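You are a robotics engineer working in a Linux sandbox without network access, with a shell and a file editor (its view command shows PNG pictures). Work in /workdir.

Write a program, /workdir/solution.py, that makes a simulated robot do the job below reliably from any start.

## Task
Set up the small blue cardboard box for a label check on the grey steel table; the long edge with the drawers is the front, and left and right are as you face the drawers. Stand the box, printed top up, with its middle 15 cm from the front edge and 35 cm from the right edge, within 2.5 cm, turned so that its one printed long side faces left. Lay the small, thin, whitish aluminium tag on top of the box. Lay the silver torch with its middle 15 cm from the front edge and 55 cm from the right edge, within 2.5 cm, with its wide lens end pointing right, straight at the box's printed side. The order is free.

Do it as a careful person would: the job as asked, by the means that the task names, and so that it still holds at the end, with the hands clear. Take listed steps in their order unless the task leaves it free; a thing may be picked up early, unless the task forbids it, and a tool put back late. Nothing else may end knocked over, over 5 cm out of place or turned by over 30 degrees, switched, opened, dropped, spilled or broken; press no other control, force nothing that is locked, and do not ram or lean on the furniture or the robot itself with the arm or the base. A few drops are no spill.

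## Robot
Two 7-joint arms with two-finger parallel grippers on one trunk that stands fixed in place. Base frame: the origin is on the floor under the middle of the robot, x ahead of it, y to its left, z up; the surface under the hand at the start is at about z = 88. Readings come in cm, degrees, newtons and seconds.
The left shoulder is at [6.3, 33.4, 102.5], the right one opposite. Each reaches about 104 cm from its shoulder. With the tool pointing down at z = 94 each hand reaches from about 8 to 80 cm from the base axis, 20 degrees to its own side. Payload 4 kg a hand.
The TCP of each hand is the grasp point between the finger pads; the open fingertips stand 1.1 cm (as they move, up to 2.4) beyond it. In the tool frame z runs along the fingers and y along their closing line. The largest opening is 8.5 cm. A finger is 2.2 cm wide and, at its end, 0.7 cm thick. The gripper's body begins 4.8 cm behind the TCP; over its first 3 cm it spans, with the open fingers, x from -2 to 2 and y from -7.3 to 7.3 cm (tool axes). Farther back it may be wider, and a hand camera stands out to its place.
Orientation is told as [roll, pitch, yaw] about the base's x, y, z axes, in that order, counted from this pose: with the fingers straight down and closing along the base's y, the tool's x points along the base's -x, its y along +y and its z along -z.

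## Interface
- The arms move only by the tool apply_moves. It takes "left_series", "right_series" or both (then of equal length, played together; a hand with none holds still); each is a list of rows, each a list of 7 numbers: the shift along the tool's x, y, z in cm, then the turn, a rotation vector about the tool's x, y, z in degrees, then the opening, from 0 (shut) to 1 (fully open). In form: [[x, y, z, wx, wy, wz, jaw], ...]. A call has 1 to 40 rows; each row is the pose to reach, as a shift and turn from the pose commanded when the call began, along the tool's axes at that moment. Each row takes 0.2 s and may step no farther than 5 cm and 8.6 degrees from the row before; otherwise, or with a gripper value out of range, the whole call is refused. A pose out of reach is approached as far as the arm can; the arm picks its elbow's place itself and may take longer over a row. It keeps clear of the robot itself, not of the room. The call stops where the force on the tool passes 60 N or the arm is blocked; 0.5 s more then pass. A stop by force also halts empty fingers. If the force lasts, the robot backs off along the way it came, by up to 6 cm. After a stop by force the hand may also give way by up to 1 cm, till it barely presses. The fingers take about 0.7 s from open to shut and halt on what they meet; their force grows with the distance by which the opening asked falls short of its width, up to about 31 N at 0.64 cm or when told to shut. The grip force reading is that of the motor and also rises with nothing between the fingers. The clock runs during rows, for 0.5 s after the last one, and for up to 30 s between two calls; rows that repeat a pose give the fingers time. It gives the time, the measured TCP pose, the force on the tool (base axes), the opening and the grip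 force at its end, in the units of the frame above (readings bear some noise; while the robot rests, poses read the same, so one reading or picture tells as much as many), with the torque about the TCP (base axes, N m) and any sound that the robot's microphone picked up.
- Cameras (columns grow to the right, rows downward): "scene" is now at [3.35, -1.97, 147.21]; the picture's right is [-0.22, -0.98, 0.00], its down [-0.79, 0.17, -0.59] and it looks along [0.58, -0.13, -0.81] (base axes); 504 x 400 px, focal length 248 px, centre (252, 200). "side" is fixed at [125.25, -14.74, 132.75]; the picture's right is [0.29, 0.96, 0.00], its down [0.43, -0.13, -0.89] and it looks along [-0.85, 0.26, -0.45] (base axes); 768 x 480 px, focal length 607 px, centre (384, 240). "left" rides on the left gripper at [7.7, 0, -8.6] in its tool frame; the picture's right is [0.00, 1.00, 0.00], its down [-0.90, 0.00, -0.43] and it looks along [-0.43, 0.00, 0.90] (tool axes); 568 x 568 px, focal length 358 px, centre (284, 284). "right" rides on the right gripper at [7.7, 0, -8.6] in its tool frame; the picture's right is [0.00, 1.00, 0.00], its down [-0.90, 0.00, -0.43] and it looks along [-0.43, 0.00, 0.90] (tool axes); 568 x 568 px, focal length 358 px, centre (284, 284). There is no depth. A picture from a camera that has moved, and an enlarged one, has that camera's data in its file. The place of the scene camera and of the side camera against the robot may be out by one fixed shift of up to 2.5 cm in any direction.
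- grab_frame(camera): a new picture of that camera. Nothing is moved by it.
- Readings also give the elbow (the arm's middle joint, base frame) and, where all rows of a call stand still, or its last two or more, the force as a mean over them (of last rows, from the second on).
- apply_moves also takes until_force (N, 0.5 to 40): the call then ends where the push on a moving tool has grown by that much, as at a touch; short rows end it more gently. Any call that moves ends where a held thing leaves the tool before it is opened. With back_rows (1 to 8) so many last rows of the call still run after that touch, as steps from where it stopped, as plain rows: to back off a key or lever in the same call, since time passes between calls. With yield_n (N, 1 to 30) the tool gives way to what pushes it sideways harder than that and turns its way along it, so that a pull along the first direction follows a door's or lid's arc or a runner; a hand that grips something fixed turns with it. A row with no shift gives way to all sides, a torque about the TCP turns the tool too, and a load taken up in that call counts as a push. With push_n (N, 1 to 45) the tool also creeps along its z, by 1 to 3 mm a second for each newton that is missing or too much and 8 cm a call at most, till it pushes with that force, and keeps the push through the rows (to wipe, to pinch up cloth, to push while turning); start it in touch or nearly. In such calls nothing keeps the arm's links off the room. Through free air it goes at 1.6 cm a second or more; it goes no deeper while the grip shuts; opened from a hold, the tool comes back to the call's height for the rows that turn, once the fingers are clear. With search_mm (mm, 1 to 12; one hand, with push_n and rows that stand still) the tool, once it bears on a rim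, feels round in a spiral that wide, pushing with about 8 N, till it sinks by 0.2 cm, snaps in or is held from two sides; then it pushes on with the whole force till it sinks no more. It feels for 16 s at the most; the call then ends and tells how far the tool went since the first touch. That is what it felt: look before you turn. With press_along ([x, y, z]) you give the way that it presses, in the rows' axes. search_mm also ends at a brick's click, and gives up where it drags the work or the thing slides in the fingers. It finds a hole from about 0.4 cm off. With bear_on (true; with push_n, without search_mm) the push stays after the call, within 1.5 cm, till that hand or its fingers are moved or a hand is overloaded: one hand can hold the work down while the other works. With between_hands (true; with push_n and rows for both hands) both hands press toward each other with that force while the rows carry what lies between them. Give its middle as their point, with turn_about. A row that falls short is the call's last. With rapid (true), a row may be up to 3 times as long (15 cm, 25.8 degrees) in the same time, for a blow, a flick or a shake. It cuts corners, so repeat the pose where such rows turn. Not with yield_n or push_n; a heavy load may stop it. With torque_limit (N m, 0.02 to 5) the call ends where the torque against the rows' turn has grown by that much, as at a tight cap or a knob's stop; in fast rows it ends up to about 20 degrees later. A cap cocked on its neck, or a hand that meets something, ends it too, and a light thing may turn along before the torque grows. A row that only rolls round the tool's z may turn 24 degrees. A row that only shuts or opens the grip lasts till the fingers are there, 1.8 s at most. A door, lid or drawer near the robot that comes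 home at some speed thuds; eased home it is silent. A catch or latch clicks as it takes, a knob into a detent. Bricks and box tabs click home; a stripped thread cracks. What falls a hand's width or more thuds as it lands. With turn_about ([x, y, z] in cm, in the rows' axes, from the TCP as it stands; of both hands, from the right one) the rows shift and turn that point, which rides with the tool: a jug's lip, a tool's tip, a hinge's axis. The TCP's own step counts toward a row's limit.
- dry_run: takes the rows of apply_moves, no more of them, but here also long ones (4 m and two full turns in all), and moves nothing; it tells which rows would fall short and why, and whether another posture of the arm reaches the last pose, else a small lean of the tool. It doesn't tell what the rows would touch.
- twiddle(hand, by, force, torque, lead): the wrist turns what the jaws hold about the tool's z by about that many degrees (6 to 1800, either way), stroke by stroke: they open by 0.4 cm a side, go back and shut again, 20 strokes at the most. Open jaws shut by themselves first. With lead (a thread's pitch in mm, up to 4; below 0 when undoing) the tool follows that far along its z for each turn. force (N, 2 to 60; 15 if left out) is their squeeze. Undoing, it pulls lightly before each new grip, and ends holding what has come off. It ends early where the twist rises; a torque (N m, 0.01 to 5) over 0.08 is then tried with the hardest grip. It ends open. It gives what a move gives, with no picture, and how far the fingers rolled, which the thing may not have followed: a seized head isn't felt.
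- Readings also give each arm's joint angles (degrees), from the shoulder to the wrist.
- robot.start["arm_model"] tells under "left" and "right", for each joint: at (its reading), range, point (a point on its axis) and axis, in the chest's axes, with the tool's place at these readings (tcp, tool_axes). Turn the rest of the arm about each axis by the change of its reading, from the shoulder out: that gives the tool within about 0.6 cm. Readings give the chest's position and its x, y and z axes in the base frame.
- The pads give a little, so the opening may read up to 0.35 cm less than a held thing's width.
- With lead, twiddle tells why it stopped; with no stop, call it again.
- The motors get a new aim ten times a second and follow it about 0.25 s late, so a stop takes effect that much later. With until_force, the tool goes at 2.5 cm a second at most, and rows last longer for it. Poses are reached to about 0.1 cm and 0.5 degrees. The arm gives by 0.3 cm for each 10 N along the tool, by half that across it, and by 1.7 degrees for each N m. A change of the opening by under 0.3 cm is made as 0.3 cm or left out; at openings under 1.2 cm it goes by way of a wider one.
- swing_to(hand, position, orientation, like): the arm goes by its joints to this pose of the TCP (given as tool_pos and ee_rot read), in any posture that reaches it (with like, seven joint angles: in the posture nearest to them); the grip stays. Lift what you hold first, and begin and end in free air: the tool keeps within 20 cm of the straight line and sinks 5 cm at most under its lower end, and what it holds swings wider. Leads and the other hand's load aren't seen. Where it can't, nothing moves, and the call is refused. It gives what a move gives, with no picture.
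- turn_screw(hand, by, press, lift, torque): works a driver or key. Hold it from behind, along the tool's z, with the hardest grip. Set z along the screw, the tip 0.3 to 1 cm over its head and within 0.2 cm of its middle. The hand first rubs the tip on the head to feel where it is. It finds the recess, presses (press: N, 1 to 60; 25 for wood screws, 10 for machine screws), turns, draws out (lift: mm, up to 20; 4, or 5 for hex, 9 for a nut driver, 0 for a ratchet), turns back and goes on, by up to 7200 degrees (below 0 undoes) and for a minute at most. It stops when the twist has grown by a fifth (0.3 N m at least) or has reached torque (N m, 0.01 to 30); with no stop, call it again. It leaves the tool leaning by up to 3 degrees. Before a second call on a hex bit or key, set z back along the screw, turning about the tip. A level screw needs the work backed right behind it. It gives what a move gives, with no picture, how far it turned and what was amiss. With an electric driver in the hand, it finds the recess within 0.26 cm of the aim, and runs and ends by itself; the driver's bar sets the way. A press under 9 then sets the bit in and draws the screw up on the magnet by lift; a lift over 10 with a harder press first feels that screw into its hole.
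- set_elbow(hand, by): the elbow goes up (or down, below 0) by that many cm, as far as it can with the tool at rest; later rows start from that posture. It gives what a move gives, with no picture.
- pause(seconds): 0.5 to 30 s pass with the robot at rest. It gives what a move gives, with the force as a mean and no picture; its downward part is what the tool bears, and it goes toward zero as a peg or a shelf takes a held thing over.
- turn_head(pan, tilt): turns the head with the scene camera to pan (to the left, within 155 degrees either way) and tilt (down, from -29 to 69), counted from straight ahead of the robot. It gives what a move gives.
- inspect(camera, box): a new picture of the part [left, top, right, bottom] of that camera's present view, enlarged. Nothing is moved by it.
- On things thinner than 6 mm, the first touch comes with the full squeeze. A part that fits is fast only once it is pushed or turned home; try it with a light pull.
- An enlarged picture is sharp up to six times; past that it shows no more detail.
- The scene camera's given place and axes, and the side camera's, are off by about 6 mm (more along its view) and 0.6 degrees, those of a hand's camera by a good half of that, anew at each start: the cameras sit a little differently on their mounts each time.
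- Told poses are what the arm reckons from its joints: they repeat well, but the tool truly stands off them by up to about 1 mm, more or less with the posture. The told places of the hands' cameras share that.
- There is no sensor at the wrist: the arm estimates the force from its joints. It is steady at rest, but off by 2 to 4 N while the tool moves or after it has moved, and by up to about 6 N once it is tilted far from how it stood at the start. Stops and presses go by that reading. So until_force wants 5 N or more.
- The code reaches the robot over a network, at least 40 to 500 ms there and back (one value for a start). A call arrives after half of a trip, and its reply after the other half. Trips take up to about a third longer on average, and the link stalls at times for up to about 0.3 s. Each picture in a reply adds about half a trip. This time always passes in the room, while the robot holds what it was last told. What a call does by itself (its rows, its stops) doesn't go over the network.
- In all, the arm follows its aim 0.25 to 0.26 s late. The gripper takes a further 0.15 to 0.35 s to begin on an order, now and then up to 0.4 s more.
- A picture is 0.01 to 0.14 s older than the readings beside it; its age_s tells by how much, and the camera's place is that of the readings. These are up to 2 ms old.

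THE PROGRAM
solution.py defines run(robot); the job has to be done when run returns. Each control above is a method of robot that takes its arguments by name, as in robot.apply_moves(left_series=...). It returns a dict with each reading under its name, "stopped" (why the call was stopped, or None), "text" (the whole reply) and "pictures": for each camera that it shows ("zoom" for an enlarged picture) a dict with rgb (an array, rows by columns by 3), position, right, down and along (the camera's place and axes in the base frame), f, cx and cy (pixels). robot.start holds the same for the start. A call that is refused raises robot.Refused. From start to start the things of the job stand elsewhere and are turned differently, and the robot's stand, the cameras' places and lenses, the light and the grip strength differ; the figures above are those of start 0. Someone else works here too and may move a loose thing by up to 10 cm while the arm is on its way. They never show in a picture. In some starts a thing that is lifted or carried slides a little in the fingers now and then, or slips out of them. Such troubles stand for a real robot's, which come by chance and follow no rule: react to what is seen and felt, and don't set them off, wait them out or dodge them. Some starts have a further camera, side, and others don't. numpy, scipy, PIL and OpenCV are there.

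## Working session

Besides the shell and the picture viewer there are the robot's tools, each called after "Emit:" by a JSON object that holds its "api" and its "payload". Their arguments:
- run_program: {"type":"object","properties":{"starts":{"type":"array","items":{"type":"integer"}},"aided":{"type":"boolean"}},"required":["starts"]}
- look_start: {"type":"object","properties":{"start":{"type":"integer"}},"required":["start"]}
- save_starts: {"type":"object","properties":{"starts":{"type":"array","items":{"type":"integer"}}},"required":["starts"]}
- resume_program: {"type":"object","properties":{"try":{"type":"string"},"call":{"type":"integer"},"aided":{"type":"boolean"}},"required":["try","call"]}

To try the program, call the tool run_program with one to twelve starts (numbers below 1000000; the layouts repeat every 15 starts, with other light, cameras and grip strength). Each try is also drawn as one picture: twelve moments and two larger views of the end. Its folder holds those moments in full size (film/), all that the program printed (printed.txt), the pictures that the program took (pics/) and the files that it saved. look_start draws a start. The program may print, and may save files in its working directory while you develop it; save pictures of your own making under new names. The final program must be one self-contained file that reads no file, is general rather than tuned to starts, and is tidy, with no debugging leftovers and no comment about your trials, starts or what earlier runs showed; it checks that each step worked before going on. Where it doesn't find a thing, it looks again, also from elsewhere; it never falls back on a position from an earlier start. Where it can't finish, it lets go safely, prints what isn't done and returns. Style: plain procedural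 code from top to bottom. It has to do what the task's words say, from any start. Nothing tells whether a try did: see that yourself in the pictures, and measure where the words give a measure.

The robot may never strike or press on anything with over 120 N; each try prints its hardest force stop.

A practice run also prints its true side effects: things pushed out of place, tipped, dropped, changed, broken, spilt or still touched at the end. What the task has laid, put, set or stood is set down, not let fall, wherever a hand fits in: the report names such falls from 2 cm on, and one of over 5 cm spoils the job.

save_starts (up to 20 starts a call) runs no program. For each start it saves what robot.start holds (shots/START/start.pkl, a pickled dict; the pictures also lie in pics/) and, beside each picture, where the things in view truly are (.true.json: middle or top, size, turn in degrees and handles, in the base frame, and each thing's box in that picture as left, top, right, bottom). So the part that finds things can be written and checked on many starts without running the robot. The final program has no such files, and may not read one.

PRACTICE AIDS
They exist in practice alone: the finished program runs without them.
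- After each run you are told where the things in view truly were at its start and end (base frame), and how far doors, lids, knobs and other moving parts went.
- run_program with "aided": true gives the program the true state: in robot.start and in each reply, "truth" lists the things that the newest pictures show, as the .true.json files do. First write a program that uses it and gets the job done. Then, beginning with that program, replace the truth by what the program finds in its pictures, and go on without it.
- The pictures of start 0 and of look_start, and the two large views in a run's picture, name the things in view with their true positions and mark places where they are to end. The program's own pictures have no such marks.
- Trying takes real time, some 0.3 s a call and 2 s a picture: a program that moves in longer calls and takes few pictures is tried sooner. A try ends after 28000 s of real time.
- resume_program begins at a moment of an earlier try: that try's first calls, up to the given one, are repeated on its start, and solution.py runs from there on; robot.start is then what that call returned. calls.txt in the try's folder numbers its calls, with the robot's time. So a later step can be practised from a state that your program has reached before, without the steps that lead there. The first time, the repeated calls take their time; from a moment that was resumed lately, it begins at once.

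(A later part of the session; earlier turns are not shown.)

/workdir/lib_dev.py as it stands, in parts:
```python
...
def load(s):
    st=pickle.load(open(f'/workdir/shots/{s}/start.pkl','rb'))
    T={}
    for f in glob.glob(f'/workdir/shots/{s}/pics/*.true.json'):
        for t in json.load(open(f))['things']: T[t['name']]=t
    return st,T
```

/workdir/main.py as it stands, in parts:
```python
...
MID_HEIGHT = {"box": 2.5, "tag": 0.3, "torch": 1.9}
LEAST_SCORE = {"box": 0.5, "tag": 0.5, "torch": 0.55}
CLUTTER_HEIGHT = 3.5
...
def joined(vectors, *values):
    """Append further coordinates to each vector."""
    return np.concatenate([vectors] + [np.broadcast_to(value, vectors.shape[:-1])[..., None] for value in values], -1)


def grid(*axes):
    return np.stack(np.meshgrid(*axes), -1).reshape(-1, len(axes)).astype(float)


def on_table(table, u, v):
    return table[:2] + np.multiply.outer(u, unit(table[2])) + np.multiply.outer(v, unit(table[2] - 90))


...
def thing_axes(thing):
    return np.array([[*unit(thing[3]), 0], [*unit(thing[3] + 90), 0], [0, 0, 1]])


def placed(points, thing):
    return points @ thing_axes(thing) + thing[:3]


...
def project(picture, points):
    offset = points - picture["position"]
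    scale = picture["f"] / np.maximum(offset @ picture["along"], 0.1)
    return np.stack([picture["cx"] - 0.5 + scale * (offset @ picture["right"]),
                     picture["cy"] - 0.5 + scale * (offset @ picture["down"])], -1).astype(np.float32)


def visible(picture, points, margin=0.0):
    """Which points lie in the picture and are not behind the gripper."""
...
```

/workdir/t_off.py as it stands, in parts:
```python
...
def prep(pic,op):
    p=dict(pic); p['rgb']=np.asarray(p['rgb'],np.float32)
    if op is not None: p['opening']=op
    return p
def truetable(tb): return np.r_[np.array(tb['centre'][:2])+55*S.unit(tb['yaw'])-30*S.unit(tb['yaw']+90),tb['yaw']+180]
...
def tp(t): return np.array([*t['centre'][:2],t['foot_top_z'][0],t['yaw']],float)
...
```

```bash
cd /workdir && cat devtail.py; cat t_off.py; cat lib_dev.py
```

```text
# ======== development wrapper
import pickle, time as _time
_run = run
_N = {"parts box": "box", "aluminium plate": "tag", "torch": "torch"}
_T = {}
_log = []
np.set_printoptions(suppress=True, precision=2, linewidth=200)
def _truth(r):
    for t in r.get("truth") or []:
        _T[t["name"]] = t
    return [t["name"] for t in r.get("truth") or []]
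def _tp(name):
    t = [t for n, t in _T.items() if _N.get(n) == name]
    return (np.array([*t[0]["centre"][:2], t[0]["foot_top_z"][0], t[0]["yaw"]]), t[0]["tilt"]) if t else (None, None)
class _Proxy:
    def __init__(self, robot): self.r = robot; self.start = robot.start; self.Refused = robot.Refused; _truth(robot.start)
    def __getattr__(self, n):
        def call(**k):
            r = getattr(self.r, n)(**k)
            names = _truth(r)
            if n == "grab_frame":
                c = k["camera"]
                _log.append((_label[0], c, r["pictures"][c], list(_T.values()), {a: b for a, b in state["reply"].items() if a not in ("pictures", "truth")}, names))
                print("  picture", len(_log) - 1, c, _label[0])
            elif n in ("apply_moves", "swing_to"):
                h = k.get("hand") or ("left" if "left_series" in k else "right")
                old, state["reply"] = state["reply"], r
                extra = r["text"].split("head pan")[1].split("\n")[1:]
                print("    %5.1f" % r["t"], h[0], len(k.get(h + "_series", [])), k.get("until_force", ""), hand_pose(h), r[h + "_opening"], r[h + "_finger_force"], np.round(r[h + "_joint angles"]).astype(int), " ".join(extra)[:110])
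            return r
        return call
_label = ["start"]
def _trace(fn, show):
    f = globals()[fn]
    def g(*a, **k):
        t = _time.process_time(); out = f(*a, **k)
        text = show(a, out)
        if text: print(" ", fn, text, "(%.1fs)" % (_time.process_time() - t))
        return out
    globals()[fn] = g
def _labelled(fn, text):
    f = globals()[fn]
    def g(*a, **k):
        old = _label[0]; _label[0] = text(a); print(fn.upper(), _label[0])
        try: return f(*a, **k)
        finally: _label[0] = old
    globals()[fn] = g
def _fs(a, out):
    tp, tilt = _tp(a[1])
    e = ""
    if tp is not None and out[2] is not None:
        d = out[2] - tp
        e = "ERR %s %.1f tilt %s" % (d[:3] @ thing_axes(tp).T, wrap(d[3], 360 if a[1] == "torch" else 180), tilt)
    uv = "" if out[2] is None else np.r_[from_edges(state["table"], out[2][:2]), out[2][2], wrap(out[2][3] - state["table"][2])]
    return "%s score %.2f share %.2f %s %s" % (a[1], out[0], out[1], uv, e)
def _tab(a, out):
    t = _T.get("marking out table")
    if t is None or out is None: return str(out)
    tt = np.r_[np.array(t["centre"][:2]) + 55 * unit(t["yaw"]) - 30 * unit(t["yaw"] + 90), t["yaw"] + 180]
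    return "%s ERR at goals %s %s" % (out, np.array(from_edges(tt, on_table(out, 35, 15))) - [35, 15], np.array(from_edges(tt, on_table(out, 55, 15))) - [55, 15])
_trace("find_shape", _fs)
_trace("table_from_afar", lambda a, o: str(o))
_trace("table_from_above", _tab)
_trace("print_contrast", lambda a, o: "side %d %s" % (a[2], o))
_trace("plan_step", lambda a, o: "%s -> %s" % (a[0], o and (o[0], o[1]["key"], o[1]["pitch"], np.r_[from_edges(state["table"], o[2][:2]), o[2][2], wrap(o[2][3] - state["table"][2])])))
_trace("grip", lambda a, o: "OK" if o else "FAILED")
_trace("set_down", lambda a, o: "OK" if o else "FAILED")
_trace("approach", lambda a, o: "OK" if o else "FAILED")
_labelled("transfer", lambda a: a[1]); _labelled("check_print", lambda a: "print"); _labelled("final_check", lambda a: "final")
def run(robot):
    try:
        _run(_Proxy(robot))
    finally:
        if state.get("table") is not None:
            for n, t in state["things"].items(): print("believed", n, np.r_[from_edges(state["table"], t[:2]), t[2], wrap(t[3] - state["table"][2])])
        pickle.dump(_log, open("log.pkl", "wb"))
import main as S, numpy as np, pickle, time, sys, cv2
np.set_printoptions(suppress=True, precision=2, linewidth=200)
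from lib_dev import load
def prep(pic,op):
    p=dict(pic); p['rgb']=np.asarray(p['rgb'],np.float32)
    if op is not None: p['opening']=op
    return p
def truetable(tb): return np.r_[np.array(tb['centre'][:2])+55*S.unit(tb['yaw'])-30*S.unit(tb['yaw']+90),tb['yaw']+180]
N={"parts box": "box", "aluminium plate": "tag", "torch": "torch"}
def tp(t): return np.array([*t['centre'][:2],t['foot_top_z'][0],t['yaw']],float)
if __name__=='__main__':
  for r in ('0','2'):
    L=pickle.load(open(f'runs/003_start{r}/log.pkl','rb'))
    st,T=load(int(r)); tt=truetable(T['marking out table'])
    t=time.time(); sc,rough=S.table_from_afar(prep(L[0][2],None)); print(sc,rough,tt,time.time()-t)
    pics=[prep(L[1][2],8.5),prep(L[2][2],8.5)]
    t=time.time(); tab=S.table_from_above(pics,rough); print(tab,np.array(S.from_edges(tt,S.on_table(tab,45,15))),time.time()-t)
    S.state.update(table=tab,things={},print='unknown')
    for p in pics[::-1]:
        for n in S.SIZE: print(n,S.find_shape(p,n,np.r_[p['position'][:2],88],36))
    for n in S.SIZE: S.locate(pics[1],n,pics[1]['position'][:2],36)
    S.note_clutter(pics); c=S.state['clutter'].data; u,v=S.from_edges(tab,c); print(len(c),u.min(),u.max(),v.min(),v.max())
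  for s in range(15):
    st,T=load(s); tt=truetable(T['marking out table'])
    S.state.update(table=tt,things={N[n]:tp(t) for n,t in T.items() if n in N},print='seen',clutter=None,failed=[],working=None)
    out=[]
    for k in range(8):
        todo=[n for n in S.SIZE if not S.in_place(n)]
        if not todo: break
        t=time.time(); o=S.plan_step(todo[0])
        if not o: out.append('NONE'); break
        out.append('%s %s p%d t%d %s %.1fs'%(o[0],o[1]['hand'][0],o[1]['pitch'],o[1]['cost']-o[1]['pitch'],np.round(np.r_[S.from_edges(tt,o[2][:2]),S.wrap(o[2][3]-tt[2])]).astype(int),time.time()-t))
        S.state['things'][o[0]]=o[2]; S.state['working']=o[1]['hand']
    print(s,' | '.join(out))
import pickle, json, glob, numpy as np, cv2
def load(s):
    st=pickle.load(open(f'/workdir/shots/{s}/start.pkl','rb'))
    T={}
    for f in glob.glob(f'/workdir/shots/{s}/pics/*.true.json'):
        for t in json.load(open(f))['things']: T[t['name']]=t
    return st,T
```

```bash
cd /workdir && sed -i 's/LEAST_SCORE = {"box": 0.5, "tag": 0.5, "torch": 0.55}/LEAST_SCORE = {"box": 0.5, "tag": 0.58, "torch": 0.58}/' main.py && cat main.py devtail.py > solution.py && python -c "import solution" && ls runs
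```

```text
002_start0
003_start0
003_start2
```

Emit:
{"api": "run_program", "payload": {"starts": [0,6], "aided": true}}

```text
start 0: the program ran to its end; ended at 169 s after 90 calls; force stops 0; side effects: none; picture: runs/005_start0/film.png
truly, at the start (base frame, cm): parts box middle [57.3, -3.9, 90.5], turned 45.0 degrees; marking out table middle [88.4, -3.5, 44.0], turned -135.0 degrees; aluminium plate middle [74.3, 7.0, 88.1], turned -166.0 degrees; torch middle [84.5, 10.7, 90.2], turned -45.0 degrees; sanding block middle [55.7, -32.0, 89.5], turned -55.0 degrees; marking out table drills drawer middle [60.2, -9.6, 74.2], slid to 0.0 (shut 0.0, open 28.8); piston balance pan middle [71.3, -46.1, 94.3], slid to 0.0 (shut -0.1, open 0.4); piston balance middle [70.6, -45.4, 90.7], turned -135.0 degrees
truly, at the end (base frame, cm): parts box middle [64.1, -7.5, 90.5], turned 135.0 degrees; marking out table middle [88.4, -3.5, 44.0], turned -135.0 degrees; aluminium plate middle [63.7, -7.2, 93.1], turned 135.0 degrees; torch middle [78.0, 6.6, 90.2], turned -136.0 degrees; sanding block middle [55.7, -32.0, 89.5], turned -55.0 degrees; marking out table drills drawer middle [60.2, -9.6, 74.2], slid to 0.0 (shut 0.0, open 28.8)
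truly, parts that move: marking out table drills drawer slides from 0 (shut) to 288 (open) mm: 0 at the start, 0 to 0 on the way, 0 at the end; piston balance pan slides from -1 (shut) to 4 (open) mm: 0 at the start, 0 to 0 on the way, 0 at the end; marking out table bolts drawer slides from 0 (shut) to 288 (open) mm: 0 at the start, 0 to 0 on the way, 0 at the end; marking out table vee blocks drawer slides from 0 (shut) to 288 (open) mm: 0 at the start, 0 to 0 on the way, 0 at the end; marking out table pastes drawer slides from 0 (shut) to 288 (open) mm: 0 at the start, 0 to 0 on the way, 0 at the end
array([  55.,   15.,   88., -180.])) (0.1s)
TRANSFER torch
    142.6 r 1  [ 73.37   0.81 100.05 270.47  39.8 ] 8.53 0.0 [  7  65 -28  22 -12  84  74] 
  picture 17 right torch
  find_shape torch score 0.85 share 1.00 [  51.81   11.43   88.   -134.09] ERR [-0.05  0.1   0.  ] 0.8 tilt 0 (1.0s)
    145.2 r 4  [ 73.47   5.37  94.68 270.5   40.2 ] 5.8 0.1 [ 10  69 -28  24 -12  77  74] 
  picture 18 right torch
  find_shape torch score 0.86 share 0.73 [  51.77   11.39   88.   -134.84] ERR [-0.05  0.05  0.  ] 0.0 tilt 0 (1.0s)
  approach OK (2.0s)
    147.0 r 1  [ 73.35   5.78  94.24 269.96  40.2 ] 5.8 0.0 [ 10  68 -28  26 -12  75  74] 
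    150.8 r 12 6 [ 73.34   8.56  90.74 270.03  39.8 ] 5.8 0.0 [ 13  72 -27  24 -12  73  73] 
    152.5 r 3  [ 73.35   8.56  90.75 270.03  39.8 ] 3.0 27.8 [ 13  72 -27  24 -12  73  73] 
  grip OK (0.0s)
    153.6 r 2  [ 73.29   8.54  92.9  270.    40.  ] 3.0 28.5 [ 14  71 -27  22 -12  75  72] 
    156.1 r 9  [ 79.38   7.86  92.8  225.01  40.4 ] 3.0 27.2 [ 21  57  -8  51 -12  35  29] 
    157.7 r 5 6 [ 79.15   7.54  91.19 224.56  39.7 ] 3.0 27.6 [ 21  57  -9  52 -12  34  29] 
    160.3 r 11 5 [ 79.22   7.78  90.77 225.04  39.7 ] 3.0 27.6 [ 21  58  -9  52 -12  34  30] stopped in row 10 (right hand): the force on the tool changed by as much as was asked; the commanded pose now 
  set_down OK (0.0s)
    161.8 r 3  [ 79.21   7.74  90.73 225.04  39.7 ] 5.8 0.0 [ 21  58  -9  52 -12  34  30] 
    163.2 r 4  [ 77.1    5.64  94.16 225.04  39.7 ] 5.8 0.2 [ 19  52 -10  59 -12  33  30] 
    164.7 r 2  [ 73.77   2.37 100.01 225.04  39.7 ] 8.53 0.0 [ 16  42 -11  66 -12  35  31] 
  picture 19 right torch
  find_shape torch score 0.80 share 1.00 [ 55.    15.14  88.   179.41] ERR [-0.18  0.22  0.  ] 0.2 tilt 0 (1.0s)
FINAL_CHECK final
    168.5 r 9  [ 53.78   0.18 113.19 164.75  38.  ] 8.53 0.0 [ 79  27  45  74  13  64 -60] 
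  picture 20 right final
  find_shape box score 0.71 share 1.00 [34.76 15.15 88.   90.16] ERR [-0.03  0.26  0.  ] 0.0 tilt 0 (0.4s)
  find_shape tag score 0.39 share 1.00 [ 35.14  15.66  88.   105.16] ERR [-1.04 -0.18 -5.  ] 15.0 tilt 0 (0.3s)
  find_shape tag score 0.96 share 1.00 [34.76 14.55 93.   90.16] ERR [0.07 0.19 0.  ] 0.0 tilt 0 (0.3s)
  find_shape torch score 0.91 share 1.00 [ 54.79  14.93  88.   179.41] ERR [0.03 0.01 0.  ] 0.2 tilt 0 (0.8s)
Done: the box, the tag and the torch are in place.
believed box [34.76 15.15 88.   90.16]
believed tag [ 34.76  14.55  93.   -89.84]
believed torch [ 54.79  14.93  88.   179.41]

start 6: the program ran to its end; ended at 221 s after 113 calls; force stops 0; side effects: none; picture: runs/005_start6/film.png
truly, at the start (base frame, cm): parts box middle [32.9, 18.8, 90.5], turned 90.0 degrees; marking out table middle [55.0, 50.0, 44.0], turned -90.0 degrees; aluminium plate middle [37.8, 39.2, 88.1], turned 158.0 degrees; torch middle [42.0, 59.5, 90.2], turned 0.0 degrees; sanding block middle [52.0, 9.8, 89.5], turned -10.0 degrees; ink pad middle [70.0, 50.0, 88.8], turned -90.0 degrees; felt dauber middle [55.0, 78.0, 89.9], turned -80.0 degrees; funnel middle [72.0, 29.8, 94.2], turned -90.0 degrees; piston balance pan middle [73.0, 10.8, 94.3], slid to 0.0 (shut -0.1, open 0.4); piston balance middle [72.0, 10.8, 90.7], turned -90.0 degrees; marking out table drills drawer middle [39.4, 25.7, 74.2], slid to 0.0 (shut 0.0, open 28.8); marking out table vee blocks drawer middle [39.4, 74.2, 74.2], slid to 0.0 (shut 0.0, open 28.8)
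truly, at the end (base frame, cm): parts box middle [40.4, 30.9, 90.5], turned -180.0 degrees; marking out table middle [55.0, 50.0, 44.0], turned -90.0 degrees; aluminium plate middle [37.8, 39.2, 88.1], turned 158.0 degrees; torch middle [42.0, 59.5, 90.2], turned 0.0 degrees; sanding block middle [52.0, 9.8, 89.5], turned -10.0 degrees; marking out table drills drawer middle [39.4, 25.7, 74.2], slid to 0.0 (shut 0.0, open 28.8); piston balance pan middle [73.0, 10.8, 94.3], slid to 0.0 (shut -0.1, open 0.4); piston balance middle [72.0, 10.8, 90.7], turned -90.0 degrees; funnel middle [72.0, 29.8, 94.2], turned -90.0 degrees; marking out table bolts drawer middle [39.4, 25.7, 62.7], slid to 0.0 (shut 0.0, open 28.8)
truly, parts that move: piston balance pan slides from -1 (shut) to 4 (open) mm: 0 at the start, 0 to 0 on the way, 0 at the end; marking out table drills drawer slides from 0 (shut) to 288 (open) mm: 0 at the start, 0 to 0 on the way, 0 at the end; marking out table vee blocks drawer slides from 0 (shut) to 288 (open) mm: 0 at the start, 0 to 0 on the way, 0 at the end; marking out table bolts drawer slides from 0 (shut) to 288 (open) mm: 0 at the start, 0 to 0 on the way, 0 at the end
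.0 tilt 0 (0.5s)
    188.7 l 9  [ 31.58  40.63 121.01 224.83  24.8 ] 8.47 0.0 [ 12 -20   4  97  20  87 -51] 
  picture 41 left start
  find_shape box score 0.50 share 0.73 [ 34.05  15.2   88.   -88.74] ERR [0.29 0.91 0.  ] 1.5 tilt 0 (0.6s)
CHECK_PRINT print
    191.9 l 9  [ 40.1   13.36 101.57 239.96  38.5 ] 8.47 0.1 [  36   26  -30   95   43   89 -136] 
  picture 42 left print
  find_shape box score 0.48 share 1.00 [34.01 14.95 88.   89.76] ERR [0.54 0.95 0.  ] 0.0 tilt 0 (0.5s)
    195.9 l 9  [ 31.5   40.56 120.74 225.03  24.6 ] 8.47 0.0 [ 10 -20   3  97  20  87 -51] 
  picture 43 left start
  find_shape box score 0.50 share 0.72 [ 33.6   15.36  88.   -91.74] ERR [0.13 1.36 0.  ] -1.5 tilt 0 (0.6s)
CHECK_PRINT print
    200.0 l 9  [ 39.46  12.94 101.96 239.9   37.9 ] 8.47 0.0 [  34   26  -34   95   43   91 -138] 
  picture 44 left print
  find_shape box score 0.47 share 1.00 [ 33.99  15.49  88.   -89.49] ERR [-0.    0.97  0.  ] 0.8 tilt 0 (0.5s)
    203.2 l 9  [ 31.35  40.47 121.01 225.06  25.2 ] 8.47 0.1 [ 12 -20   3  97  21  88 -52] 
  picture 45 left start
  find_shape box score 0.53 share 0.70 [ 33.52  15.39  88.   -90.99] ERR [0.09 1.44 0.  ] -0.8 tilt 0 (0.6s)
CHECK_PRINT print
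    206.5 l 9  [ 39.72  12.71 101.85 240.02  38.2 ] 8.47 0.1 [  36   26  -31   95   43   90 -137] 
  picture 46 left print
  find_shape box score 0.48 share 1.00 [ 34.07  15.51  88.   -89.49] ERR [-0.02  0.89  0.  ] 0.8 tilt 0 (0.5s)
    209.7 l 9  [ 31.46  40.73 120.91 225.26  25.  ] 8.47 0.0 [ 12 -20   4  97  21  87 -52] 
  picture 47 left start
  find_shape box score 0.53 share 0.69 [ 33.6   15.19  88.   -90.24] ERR [0.29 1.36 0.  ] 0.0 tilt 0 (0.6s)
CHECK_PRINT print
    213.0 l 9  [ 39.58  12.66 101.88 239.72  38.1 ] 8.47 0.1 [  35   26  -32   95   43   90 -137] 
  picture 48 left print
  find_shape box score 0.48 share 1.00 [ 33.97  15.57  88.   -90.24] ERR [-0.08  0.99  0.  ] 0.0 tilt 0 (0.5s)
    216.9 l 9  [ 31.49  40.52 120.77 224.93  25.  ] 8.47 0.1 [ 12 -20   4  98  21  87 -52] 
  picture 49 left start
  find_shape box score 0.51 share 0.71 [ 33.63  15.36  88.   -91.74] ERR [0.13 1.33 0.  ] -1.5 tilt 0 (0.6s)
CHECK_PRINT print
    220.8 l 9  [ 39.48  13.01 102.02 239.96  37.9 ] 8.47 0.1 [  36   26  -30   95   42   90 -137] 
  picture 50 left print
  find_shape box score 0.48 share 1.00 [ 34.14  14.97  88.   -90.24] ERR [0.52 0.83 0.  ] 0.0 tilt 0 (0.5s)
Not done: box, tag, torch
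believed tag [43.35 12.37 88.   68.76]
believed torch [ 63.5   16.5   88.   -87.24]
```

View /workdir/runs/005_start0/film.png

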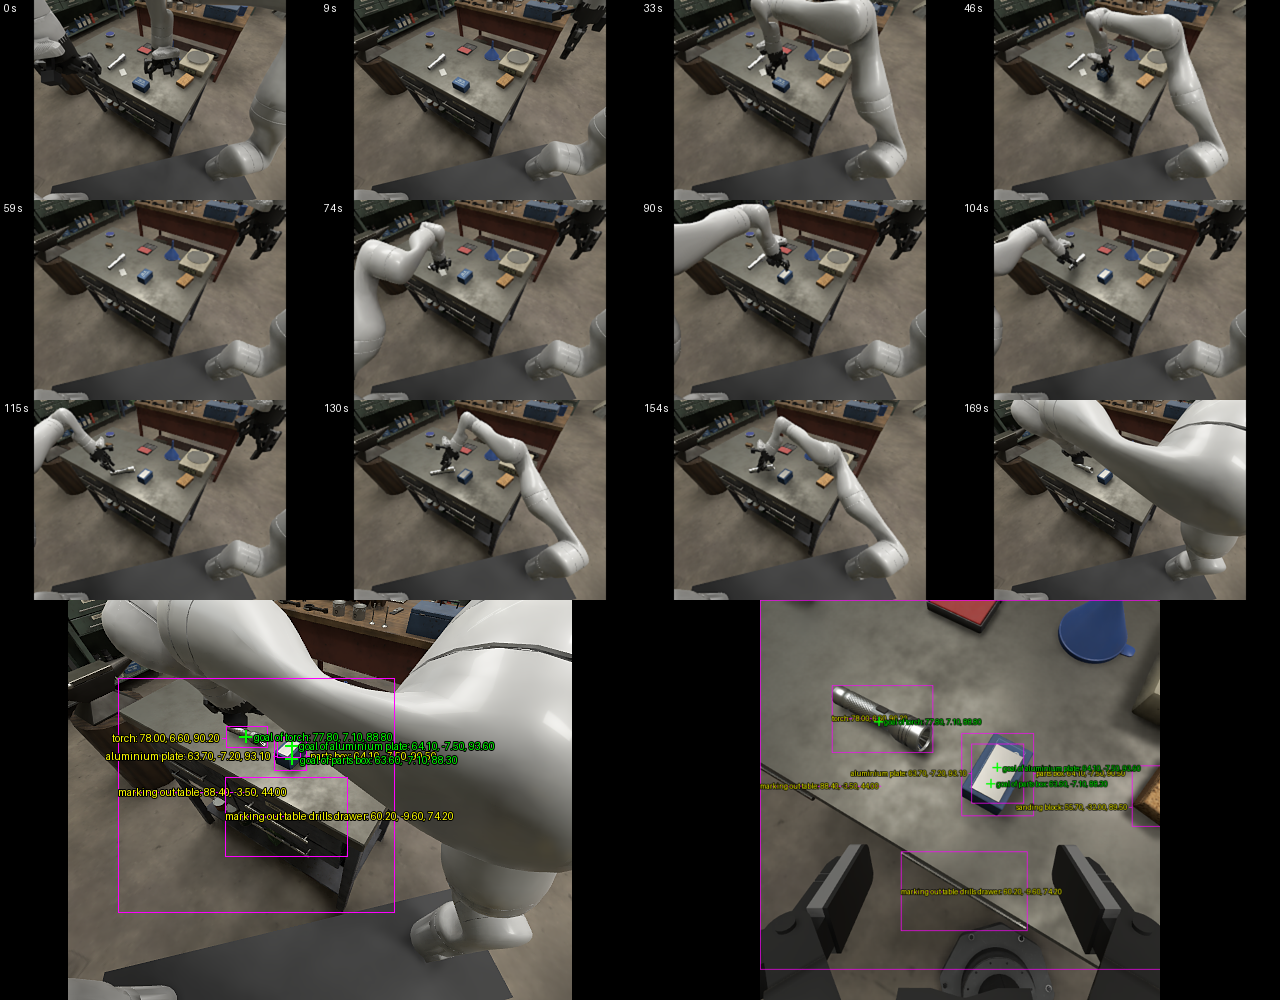

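```bash
cd /workdir && grep -v '^    ' runs/005_start0/printed.txt | cut -c1-170 | head -90
```

```text
  picture 0 scene start
  table_from_afar (np.float32(2.3224907), array([ 28.71, -19.52,  45.  ])) (2.2s)
  picture 1 right start
  picture 2 left start
  table_from_above [ 28.61 -21.48  44.84] ERR at goals [-0.03  0.53] [-0.03  0.59] (2.1s)
  find_shape box score 0.67 share 1.00 [32.49  8.01 88.    1.66] ERR [-0.25 -0.24  0.  ] 1.5 tilt 0 (0.6s)
  find_shape tag score 0.92 share 1.00 [ 52.33  12.16  88.   -31.34] ERR [0.06 0.19 0.  ] -0.5 tilt 0 (0.8s)
  find_shape tag score 0.48 share 1.00 [31.31  1.63 93.    1.66] ERR [23.5   1.92  5.  ] 32.5 tilt 0 (0.2s)
  find_shape torch score 0.81 share 1.00 [ 61.62  16.43  88.   -86.09] ERR [-0.16 -0.7   0.  ] 3.8 tilt 0 (1.2s)
CHECK_PRINT print
  picture 3 right print
  find_shape box score 0.91 share 1.00 [32.79  7.83 88.    0.16] ERR [ 0.05 -0.06  0.  ] 0.0 tilt 0 (0.5s)
  print_contrast side 1 0.15588611364364624 (0.0s)
  plan_step box -> ('box', ('right', 0, 0.0, 8.5, np.float64(180.0)), np.float64(0.0), array([35., 15., 88., 90.])) (0.2s)
TRANSFER box
  picture 4 right box
  find_shape box score 0.97 share 1.00 [32.69  7.94 88.    0.91] ERR [-0.05 -0.17  0.  ] 0.8 tilt 0 (0.5s)
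  picture 5 right box
  find_shape box score 0.97 share 1.00 [32.76  7.87 88.    0.16] ERR [ 0.02 -0.1   0.  ] 0.0 tilt 0 (0.6s)
  approach OK (1.2s)
  grip OK (0.0s)
  set_down OK (0.0s)
  picture 6 right box
  find_shape box score 0.90 share 1.00 [35.25 15.25 88.   90.16] ERR [-0.13 -0.22  0.  ] 0.0 tilt 0 (0.5s)
CHECK_PRINT print
  picture 7 left print
  find_shape box score 0.56 share 1.00 [34.89 14.79 88.   90.16] ERR [0.33 0.13 0.  ] 0.0 tilt 0 (0.5s)
  print_contrast side 1 0.1520705223083496 (0.0s)
  plan_step tag -> ('tag', ('left', 0, 0.0, 5.8, np.float64(180.0)), np.float64(20.0), array([ 34.89,  14.79,  93.  , -89.84])) (0.4s)
TRANSFER tag
  picture 8 left tag
  find_shape tag score 0.83 share 1.00 [ 52.58  12.27  88.   -31.34] ERR [-0.21  0.16  0.  ] -0.5 tilt 0 (0.3s)
  find_shape tag score 0.00 share 0.00   (0.1s)
  picture 9 left tag
  find_shape tag score 0.78 share 1.00 [ 52.58  12.27  88.   -31.34] ERR [-0.21  0.16  0.  ] -0.5 tilt 0 (0.3s)
  find_shape tag score 0.00 share 0.00   (0.1s)
  approach OK (0.9s)
  grip OK (0.0s)
  set_down OK (0.1s)
  picture 10 left tag
  find_shape box score 0.67 share 1.00 [34.86 15.32 88.   90.16] ERR [-0.2   0.16  0.  ] 0.0 tilt 0 (0.5s)
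  find_shape tag score 0.34 share 1.00 [35.01 15.32 88.   90.91] ERR [-0.7  -0.05 -5.  ] 0.8 tilt 0 (0.3s)
  find_shape tag score 0.90 share 1.00 [34.75 14.72 93.   90.16] ERR [-0.1  0.2  0. ] 0.0 tilt 0 (0.2s)
  plan_step torch -> ('torch', ('left', 0, -2.5, 5.8, np.float64(180.0)), np.float64(25.0), array([  52.,   11.,   88., -135.])) (0.6s)
TRANSFER torch
  picture 11 left torch
  find_shape torch score 0.63 share 1.00 [ 61.8   16.11  88.   -86.84] ERR [-0.48 -0.52  0.  ] 3.0 tilt 0 (1.0s)
  picture 12 left torch
  find_shape torch score 0.81 share 1.00 [ 61.8   16.18  88.   -87.59] ERR [-0.41 -0.52  0.  ] 2.2 tilt 0 (1.0s)
  approach OK (2.1s)
  grip OK (0.0s)
  set_down OK (0.1s)
  picture 13 left torch
  find_shape torch score 0.83 share 1.00 [  51.68   10.89   88.   -134.09] ERR [-0.34 -0.36  0.  ] 0.8 tilt 0 (1.0s)
  plan_step torch -> ('torch', ('right', 0, -2.5, 5.8, np.float64(0.0)), np.float64(40.0), array([  55.,   15.,   88., -180.])) (0.1s)
TRANSFER torch
  picture 14 right torch
  find_shape torch score 0.88 share 1.00 [  51.86   11.42   88.   -134.09] ERR [-0.09  0.14  0.  ] 0.8 tilt 0 (1.0s)
  picture 15 right torch
  find_shape torch score 0.85 share 0.72 [  51.72   11.43   88.   -134.09] ERR [0.01 0.04 0.  ] 0.8 tilt 0 (1.0s)
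  approach OK (2.0s)
  grip OK (0.0s)
  set_down FAILED (0.0s)
  picture 16 right torch
  find_shape torch score 0.85 share 1.00 [  51.77   11.46   88.   -134.84] ERR [0.  0.1 0. ] 0.0 tilt 0 (1.0s)
  plan_step torch -> ('torch', ('right', 0, -2.5, 5.8, np.float64(0.0)), np.float64(40.0), array([  55.,   15.,   88., -180.])) (0.1s)
TRANSFER torch
  picture 17 right torch
  find_shape torch score 0.85 share 1.00 [  51.81   11.43   88.   -134.09] ERR [-0.05  0.1   0.  ] 0.8 tilt 0 (1.0s)
  picture 18 right torch
  find_shape torch score 0.86 share 0.73 [  51.77   11.39   88.   -134.84] ERR [-0.05  0.05  0.  ] 0.0 tilt 0 (1.0s)
  approach OK (2.0s)
  grip OK (0.0s)
  set_down OK (0.0s)
  picture 19 right torch
  find_shape torch score 0.80 share 1.00 [ 55.    15.14  88.   179.41] ERR [-0.18  0.22  0.  ] 0.2 tilt 0 (1.0s)
FINAL_CHECK final
  picture 20 right final
  find_shape box score 0.71 share 1.00 [34.76 15.15 88.   90.16] ERR [-0.03  0.26  0.  ] 0.0 tilt 0 (0.4s)
  find_shape tag score 0.39 share 1.00 [ 35.14  15.66  88.   105.16] ERR [-1.04 -0.18 -5.  ] 15.0 tilt 0 (0.3s)
  find_shape tag score 0.96 share 1.00 [34.76 14.55 93.   90.16] ERR [0.07 0.19 0.  ] 0.0 tilt 0 (0.3s)
  find_shape torch score 0.91 share 1.00 [ 54.79  14.93  88.   179.41] ERR [0.03 0.01 0.  ] 0.2 tilt 0 (0.8s)
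Done: the box, the tag and the torch are in place.
believed box [34.76 15.15 88.   90.16]
believed tag [ 34.76  14.55  93.   -89.84]
believed torch [ 54.79  14.93  88.   179.41]
```

```bash
cd /workdir && cut -c1-170 runs/005_start6/printed.txt | head -75
```

```text
     11.5 l 0  [ 38.02  45.06 120.03 135.2    0.2 ] 8.53 0.0 [-16   5   6  73  -1 102  66] 
     15.7 r 0  [ 37.98 -45.06 119.99 225.1    0.2 ] 8.53 0.1 [-15   4   7  74  -1 102  67] 
  picture 0 scene start
  table_from_afar (np.float32(1.8479424), array([24.3, -2.6, 90. ])) (2.0s)
     20.2 l 8  [ 28.    16.7  118.77 119.68  24.6 ] 8.53 0.1 [ -9 -21 -14 101 -25  85  55] 
  picture 1 left start
     23.3 l 8  [ 32.22  46.98 122.72 165.14  12.1 ] 8.53 0.2 [-25  -7  11  81  -8  98  49] 
  picture 2 left start
  table_from_above [25.05 -4.12 90.24] ERR at goals [ 0.94 -0.09] [ 0.94 -0.18] (1.8s)
  find_shape box score 0.69 share 0.73 [22.62  7.23 88.   -3.99] ERR [-0.27  0.71  0.  ] -3.8 tilt 0 (0.6s)
  find_shape tag score 0.95 share 1.00 [43.35 12.37 88.   68.76] ERR [0.55 0.14 0.  ] 1.0 tilt 0 (0.7s)
  find_shape tag score 0.00 share 0.00   (0.1s)
  find_shape torch score 0.84 share 1.00 [ 63.5   16.5   88.   -87.24] ERR [-0.71 -0.06  0.  ] 3.0 tilt 0 (1.2s)
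CHECK_PRINT print
     31.4 l 9  [ 40.49  17.53 104.76 179.9    0.  ] 8.53 0.0 [  0  12 -29  94   6  75 -31] 
  picture 3 left print
  find_shape box score 0.80 share 1.00 [22.87  7.23 88.   -0.99] ERR [-0.02  0.71  0.  ] -0.8 tilt 0 (0.5s)
  print_contrast side 1 None (0.0s)
     36.9 l 21  [ 23.52  18.8  102.93  22.5    0.  ] 8.53 0.0 [ -2 -11 -32 118  -6  72 130] 
     38.1 l 3  [ 21.14  19.02 102.72   0.     0.  ] 8.53 0.1 [  4 -14 -28 120  -7  72 150] 
  picture 4 left print
  find_shape box score 0.60 share 1.00 [22.87  9.18 88.   -0.24] ERR [-0.02 -1.24  0.  ] 0.0 tilt 0 (0.5s)
  print_contrast side -1 0.014132563956081867 (0.0s)
  plan_step box -> ('box', ('left', 0, 0.0, 8.5, np.float64(0.0)), np.float64(0.0), array([35., 15., 88., 90.])) (0.2s)
TRANSFER box
     41.9 l 12  [ 34.24  18.83 100.09  90.1   -0.2 ] 8.53 0.0 [ -2   6 -31 110   4  65  59] 
  picture 5 left box
  find_shape box score 0.67 share 0.73 [27.39 14.55 88.   -0.99] ERR [ 0.63 -0.28  0.  ] 0.2 tilt 0 (0.5s)
  approach FAILED (0.6s)
  plan_step box -> ('box', ('left', 0, 0.0, 8.5, np.float64(0.0)), np.float64(0.0), array([35., 15., 88., 90.])) (0.2s)
TRANSFER box
     44.5 l 2  [ 39.42  23.25 100.18  89.4    0.2 ] 8.53 0.1 [ -8  10 -28 105   5  66  69] 
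  picture 6 left box
  find_shape box score 0.73 share 1.00 [27.29 14.35 88.   -0.99] ERR [ 0.53 -0.08  0.  ] 0.2 tilt 0 (0.5s)
     47.1 l 3  [39.36 23.32 96.03 88.9   0.1 ] 8.53 0.0 [ -9  13 -30 110   8  58  67] 
  picture 7 left box
  find_shape box score 0.79 share 1.00 [27.29 14.25 88.   -0.99] ERR [0.53 0.02 0.  ] 0.2 tilt 0 (0.5s)
  approach OK (1.1s)
     48.5 l 1  [39.12 23.23 95.66 89.3  -0.4 ] 8.53 0.0 [ -8  14 -30 111   8  58  65] 
     51.5 l 12 6 [39.24 23.13 91.1  89.4   0.1 ] 8.53 0.0 [ -7  18 -29 116  11  49  62] 
     53.8 l 3  [39.24 23.13 91.11 89.4   0.1 ] 5.92 9.8 [ -7  18 -29 116  11  49  62] 
  grip OK (0.0s)
     54.8 l 2  [39.18 23.25 93.08 89.4   0.1 ] 5.92 9.8 [ -8  16 -29 114  10  52  64] 
     59.0 l 18  [ 39.91  30.98  93.1  180.2   -0.1 ] 5.92 9.4 [ -4  13  -9 115   2  52  -6] 
     60.3 l 4 6 [ 39.94  30.93  91.57 180.     0.3 ] 5.92 9.5 [ -4  14  -9 117   3  48  -7] 
     62.6 l 11 5 [ 39.93  30.91  91.11 180.     0.3 ] 5.92 9.9 [ -4  15  -9 118   3  48  -7] stopped in row 9 (left hand): the force on the tool changed by as much as was
  set_down OK (0.0s)
     64.4 l 3  [ 39.95  30.91  91.12 180.    -0.1 ] 8.47 0.1 [ -4  15  -9 117   3  48  -6] 
     65.8 l 4  [ 39.91  30.92  95.62 180.    -0.1 ] 8.47 0.2 [ -4  11  -9 112   2  57  -6] 
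     66.8 l 2  [ 39.87  30.91 102.13 180.     0.  ] 8.47 0.0 [ -4   7  -9 104   1  69  -4] 
  picture 8 left box
  find_shape box score 0.83 share 1.00 [ 34.9   14.95  88.   -90.24] ERR [0.54 0.06 0.  ] 0.0 tilt 0 (0.6s)
CHECK_PRINT print
     70.5 l 12  [ 39.88  41.83 102.68 270.4    0.1 ] 8.47 0.1 [ -9   7   6 102  -1  70 -75] 
  picture 9 left print
  find_shape box score 0.61 share 1.00 [ 34.24  15.61  88.   -90.99] ERR [-0.11  0.72  0.  ] -0.8 tilt 0 (0.5s)
  print_contrast side 1 None (0.0s)
     74.1 l 8  [ 39.86  13.56 101.92 239.96  38.  ] 8.47 0.1 [  44   23  -17   96   39   86 -132] 
  picture 10 left print
  find_shape box score 0.48 share 1.00 [ 34.09  15.55  88.   -90.24] ERR [-0.06  0.87  0.  ] 0.0 tilt 0 (0.5s)
     78.0 l 9  [ 31.52  40.35 120.89 225.14  25.2 ] 8.47 0.0 [ 24 -21   9  98  25  90 -57] 
  picture 11 left start
  find_shape box score 0.53 share 0.71 [ 33.63  15.2   88.   -90.24] ERR [0.29 1.33 0.  ] 0.0 tilt 0 (0.6s)
CHECK_PRINT print
     81.9 l 9  [ 39.57  12.91 102.11 239.68  38.  ] 8.47 0.1 [  42   24  -20   95   40   87 -134] 
  picture 12 left print
  find_shape box score 0.47 share 1.00 [ 33.99  15.57  88.   -89.49] ERR [-0.08  0.97  0.  ] 0.8 tilt 0 (0.5s)
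     85.1 l 9  [ 31.43  40.62 120.94 225.1   25.1 ] 8.47 0.0 [ 20 -21   8  98  24  89 -56] 
  picture 13 left start
  find_shape box score 0.52 share 0.69 [ 33.43  15.39  88.   -91.74] ERR [0.09 1.53 0.  ] -1.5 tilt 0 (0.6s)
CHECK_PRINT print
     88.3 l 9  [ 39.47  12.47 101.87 240.2   37.8 ] 8.47 0.0 [  41   25  -23   95   40   88 -135] 
  picture 14 left print
  find_shape box score 0.48 share 1.00 [ 34.09  15.53  88.   -89.49] ERR [-0.04  0.87  0.  ] 0.8 tilt 0 (0.5s)
     92.2 l 9  [ 31.69  40.56 120.96 224.9   25.2 ] 8.47 0.0 [ 19 -20   7  97  23  88 -55] 
```

```bash
cd /workdir && grep -n -B9 -A8 'set_down FAILED' runs/005_start0/printed.txt | cut -c1-230
cat > show.py <<'E'
import pickle, sys, numpy as np, cv2
L=pickle.load(open(f'runs/{sys.argv[1]}/log.pkl','rb'))
idx=[int(i) for i in sys.argv[2].split(',')]
W=int(sys.argv[3]) if len(sys.argv)>3 else 400
tiles=[]
for i in idx:
    im=np.ascontiguousarray(np.asarray(L[i][2]['rgb'],np.uint8)[...,::-1])
    im=cv2.resize(im,(W,W),interpolation=cv2.INTER_AREA)
    cv2.putText(im,f'{i} {L[i][0]} {L[i][1]}',(4,16),0,0.55,(0,255,255),1); tiles.append(im)
n=min(len(tiles),max(1,1600//W))
while len(tiles)%n: tiles.append(0*tiles[0])
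cv2.imwrite('/tmp/show.png',np.vstack([np.hstack(tiles[i:i+n]) for i in range(0,len(tiles),n)]))
E
python show.py 005_start6 1,2,3,4,8,9,10,11
```

```text
107-  find_shape torch score 0.88 share 1.00 [  51.86   11.42   88.   -134.09] ERR [-0.09  0.14  0.  ] 0.8 tilt 0 (1.0s)
108-    129.5 r 4  [ 73.43   5.48  94.56 270.56  39.9 ] 5.8 0.0 [ 11  69 -28  23 -12  77  74] 
109-  picture 15 right torch
110-  find_shape torch score 0.85 share 0.72 [  51.72   11.43   88.   -134.09] ERR [0.01 0.04 0.  ] 0.8 tilt 0 (1.0s)
111-  approach OK (2.0s)
112-    131.4 r 1  [ 73.3    5.73  94.14 271.1   40.3 ] 5.8 0.0 [ 10  69 -28  24 -12  76  74] 
113-    134.1 r 11 6 [ 73.28   8.56  90.83 270.56  39.7 ] 5.8 0.0 [ 13  72 -28  23 -12  74  73] 
114-    135.9 r 3  [ 73.3    8.55  90.88 270.56  39.7 ] 3.0 28.0 [ 13  72 -28  23 -12  74  73] 
115-  grip OK (0.0s)
116:  set_down FAILED (0.0s)
117-    137.4 r 3  [ 73.3    8.55  90.88 270.56  39.7 ] 5.8 0.0 [ 13  72 -28  23 -12  74  73] 
118-    139.0 r 4  [ 73.32   5.63  94.34 270.47  39.8 ] 5.8 0.0 [ 10  68 -28  25 -12  76  74] 
119-    140.7 r 2  [ 73.4    1.04  99.92 270.54  39.8 ] 8.53 0.1 [  7  65 -28  21 -12  84  73] 
120-  picture 16 right torch
121-  find_shape torch score 0.85 share 1.00 [  51.77   11.46   88.   -134.84] ERR [0.  0.1 0. ] 0.0 tilt 0 (1.0s)
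122-  plan_step torch -> ('torch', ('right', 0, -2.5, 5.8, np.float64(0.0)), np.float64(40.0), array([  55.,   15.,   88., -180.])) (0.1s)
123-TRANSFER torch
124-    142.6 r 1  [ 73.37   0.81 100.05 270.47  39.8 ] 8.53 0.0 [  7  65 -28  22 -12  84  74] 
```

View /tmp/show.png

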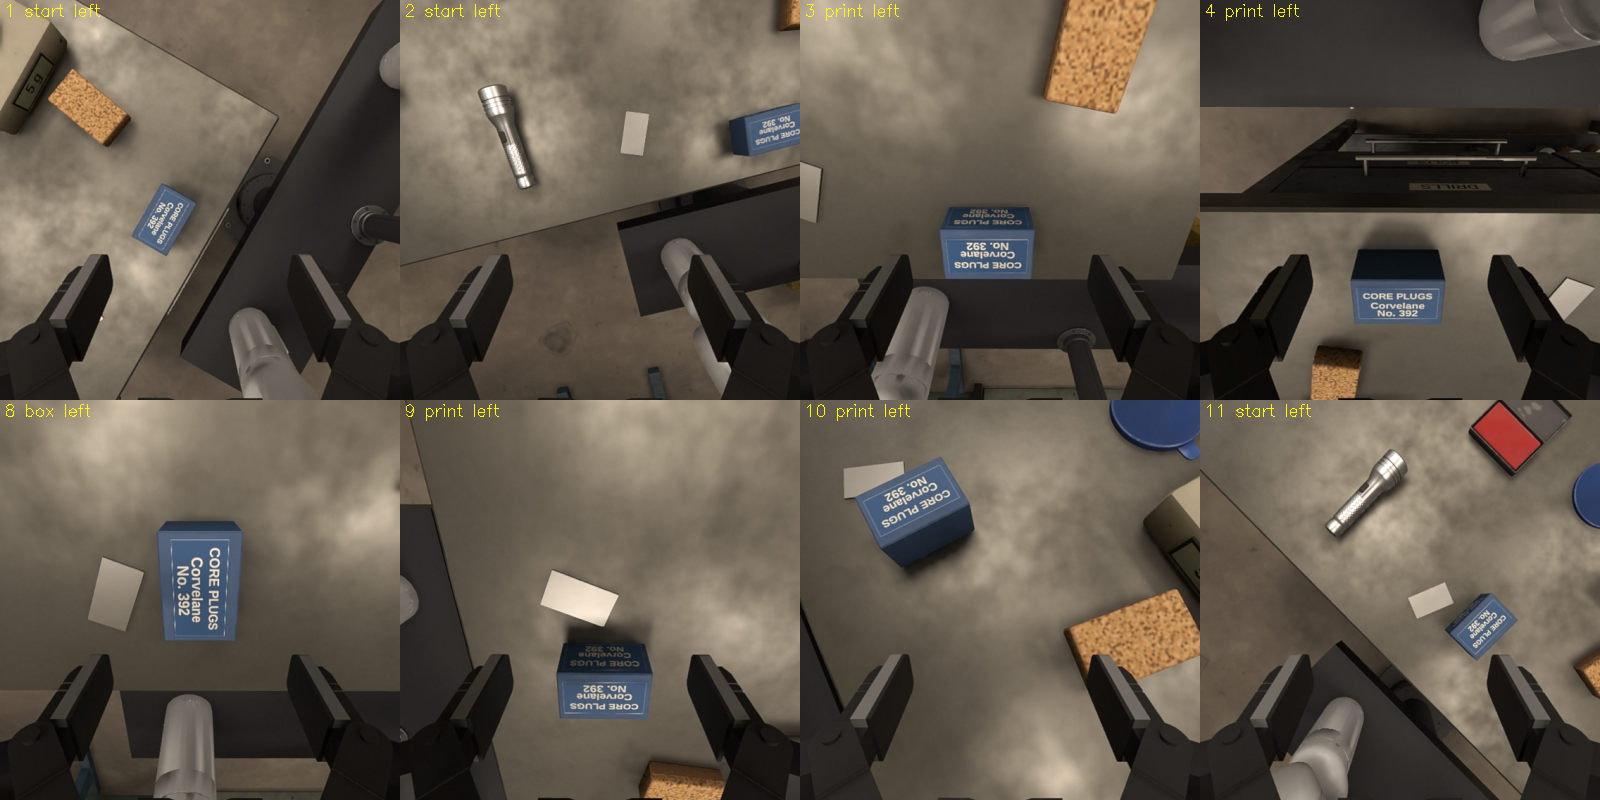

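```bash
cd /workdir && cat > t_col.py <<'E'
import main as S, numpy as np, pickle, sys, glob
from t_off import *
def rows():
    for d in sys.argv[1:]:
        L=pickle.load(open(f'runs/{d}/log.pkl','rb'))
        for i,e in enumerate(L[:13]):
            if e[1]=='scene': continue
            T={t['name']:t for t in e[3]}
            yield d,i,prep(e[2],e[4][e[1]+'_opening']),T
for d,i,p,T in rows():
    tt=truetable(T['marking out table']); box=tp(T['parts box'])
    def col(P):
        v=S.visible(p,P,2)
        if v.sum()<5: return None
        px=S.project(p,P[v]).round().astype(int); return np.median(p['rgb'][px[:,1],px[:,0]],0).astype(int)
    g=S.grid(np.arange(1,110.),np.arange(1,60.))
    out=[col(S.joined(S.on_table(tt,*g.T),88.)), col(S.placed(S.grid(np.linspace(-4,4,20),np.linspace(-2.5,2.5,9),[5]),box))]
    for k,(n,h) in enumerate((((0,-1),3),((0,1),3),((1,0),4.5),((-1,0),4.5))):
        n=np.array([*n,0.]); t=np.array([-n[1],n[0],0])
        a=S.grid(np.linspace(-2,2,9),np.linspace(1.2,3.8,7))
        P=S.placed(n*h+a[:,:1]*t+a[:,1:]*[0,0,1],box)
        w=p['position']-P.mean(0); w/=np.linalg.norm(w)
        if (n@S.thing_axes(box))@w>0.35: out.append(col(P))
    print(d,i,*out)
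E
python t_col.py 005_start6 005_start0
```

```text
005_start6 1 [142 129 110] [ 81  99 127]
005_start6 2 [131 119 103] [ 79  94 120] [30 38 49]
005_start6 3 [112 102  90] [ 69  90 115] [61 60 63]
005_start6 4 [97 92 87] [ 72  91 116] [12 17 22]
005_start6 5 [103  96  86] [ 81  98 120] [31 38 49]
005_start6 6 [97 90 82] [ 67  84 104]
005_start6 7 [92 86 87] [ 65  80 100]
005_start6 8 [106  98  90] [ 73  92 114]
005_start6 9 [112 103  91] [ 71  89 112] [28 31 37]
005_start6 10 [111 102  92] [ 81  98 121] [29 38 49]
005_start6 11 [131 118 103] [ 82  96 123]
005_start6 12 [120 110  99] [ 88 105 130] [32 42 54]
005_start0 1 [111 109  99] [ 70  90 121] [23 33 46]
005_start0 2 [133 132 122] [ 82 106 145]
005_start0 3 [96 96 89] [ 65  86 116] [60 66 69]
005_start0 4 [85 84 85] [ 58  80 106]
005_start0 5 [78 78 83] [53 69 93]
005_start0 6 [94 94 88] [ 63  84 107]
005_start0 7 [109 109 101] [ 75  99 137] [44 51 58]
005_start0 8 [105 104  95] None None
005_start0 9 [100 100  90] None None
005_start0 10 [120 120 111] [159 160 154]
005_start0 11 [115 114 104] None None
005_start0 12 [117 116 107] None None
```

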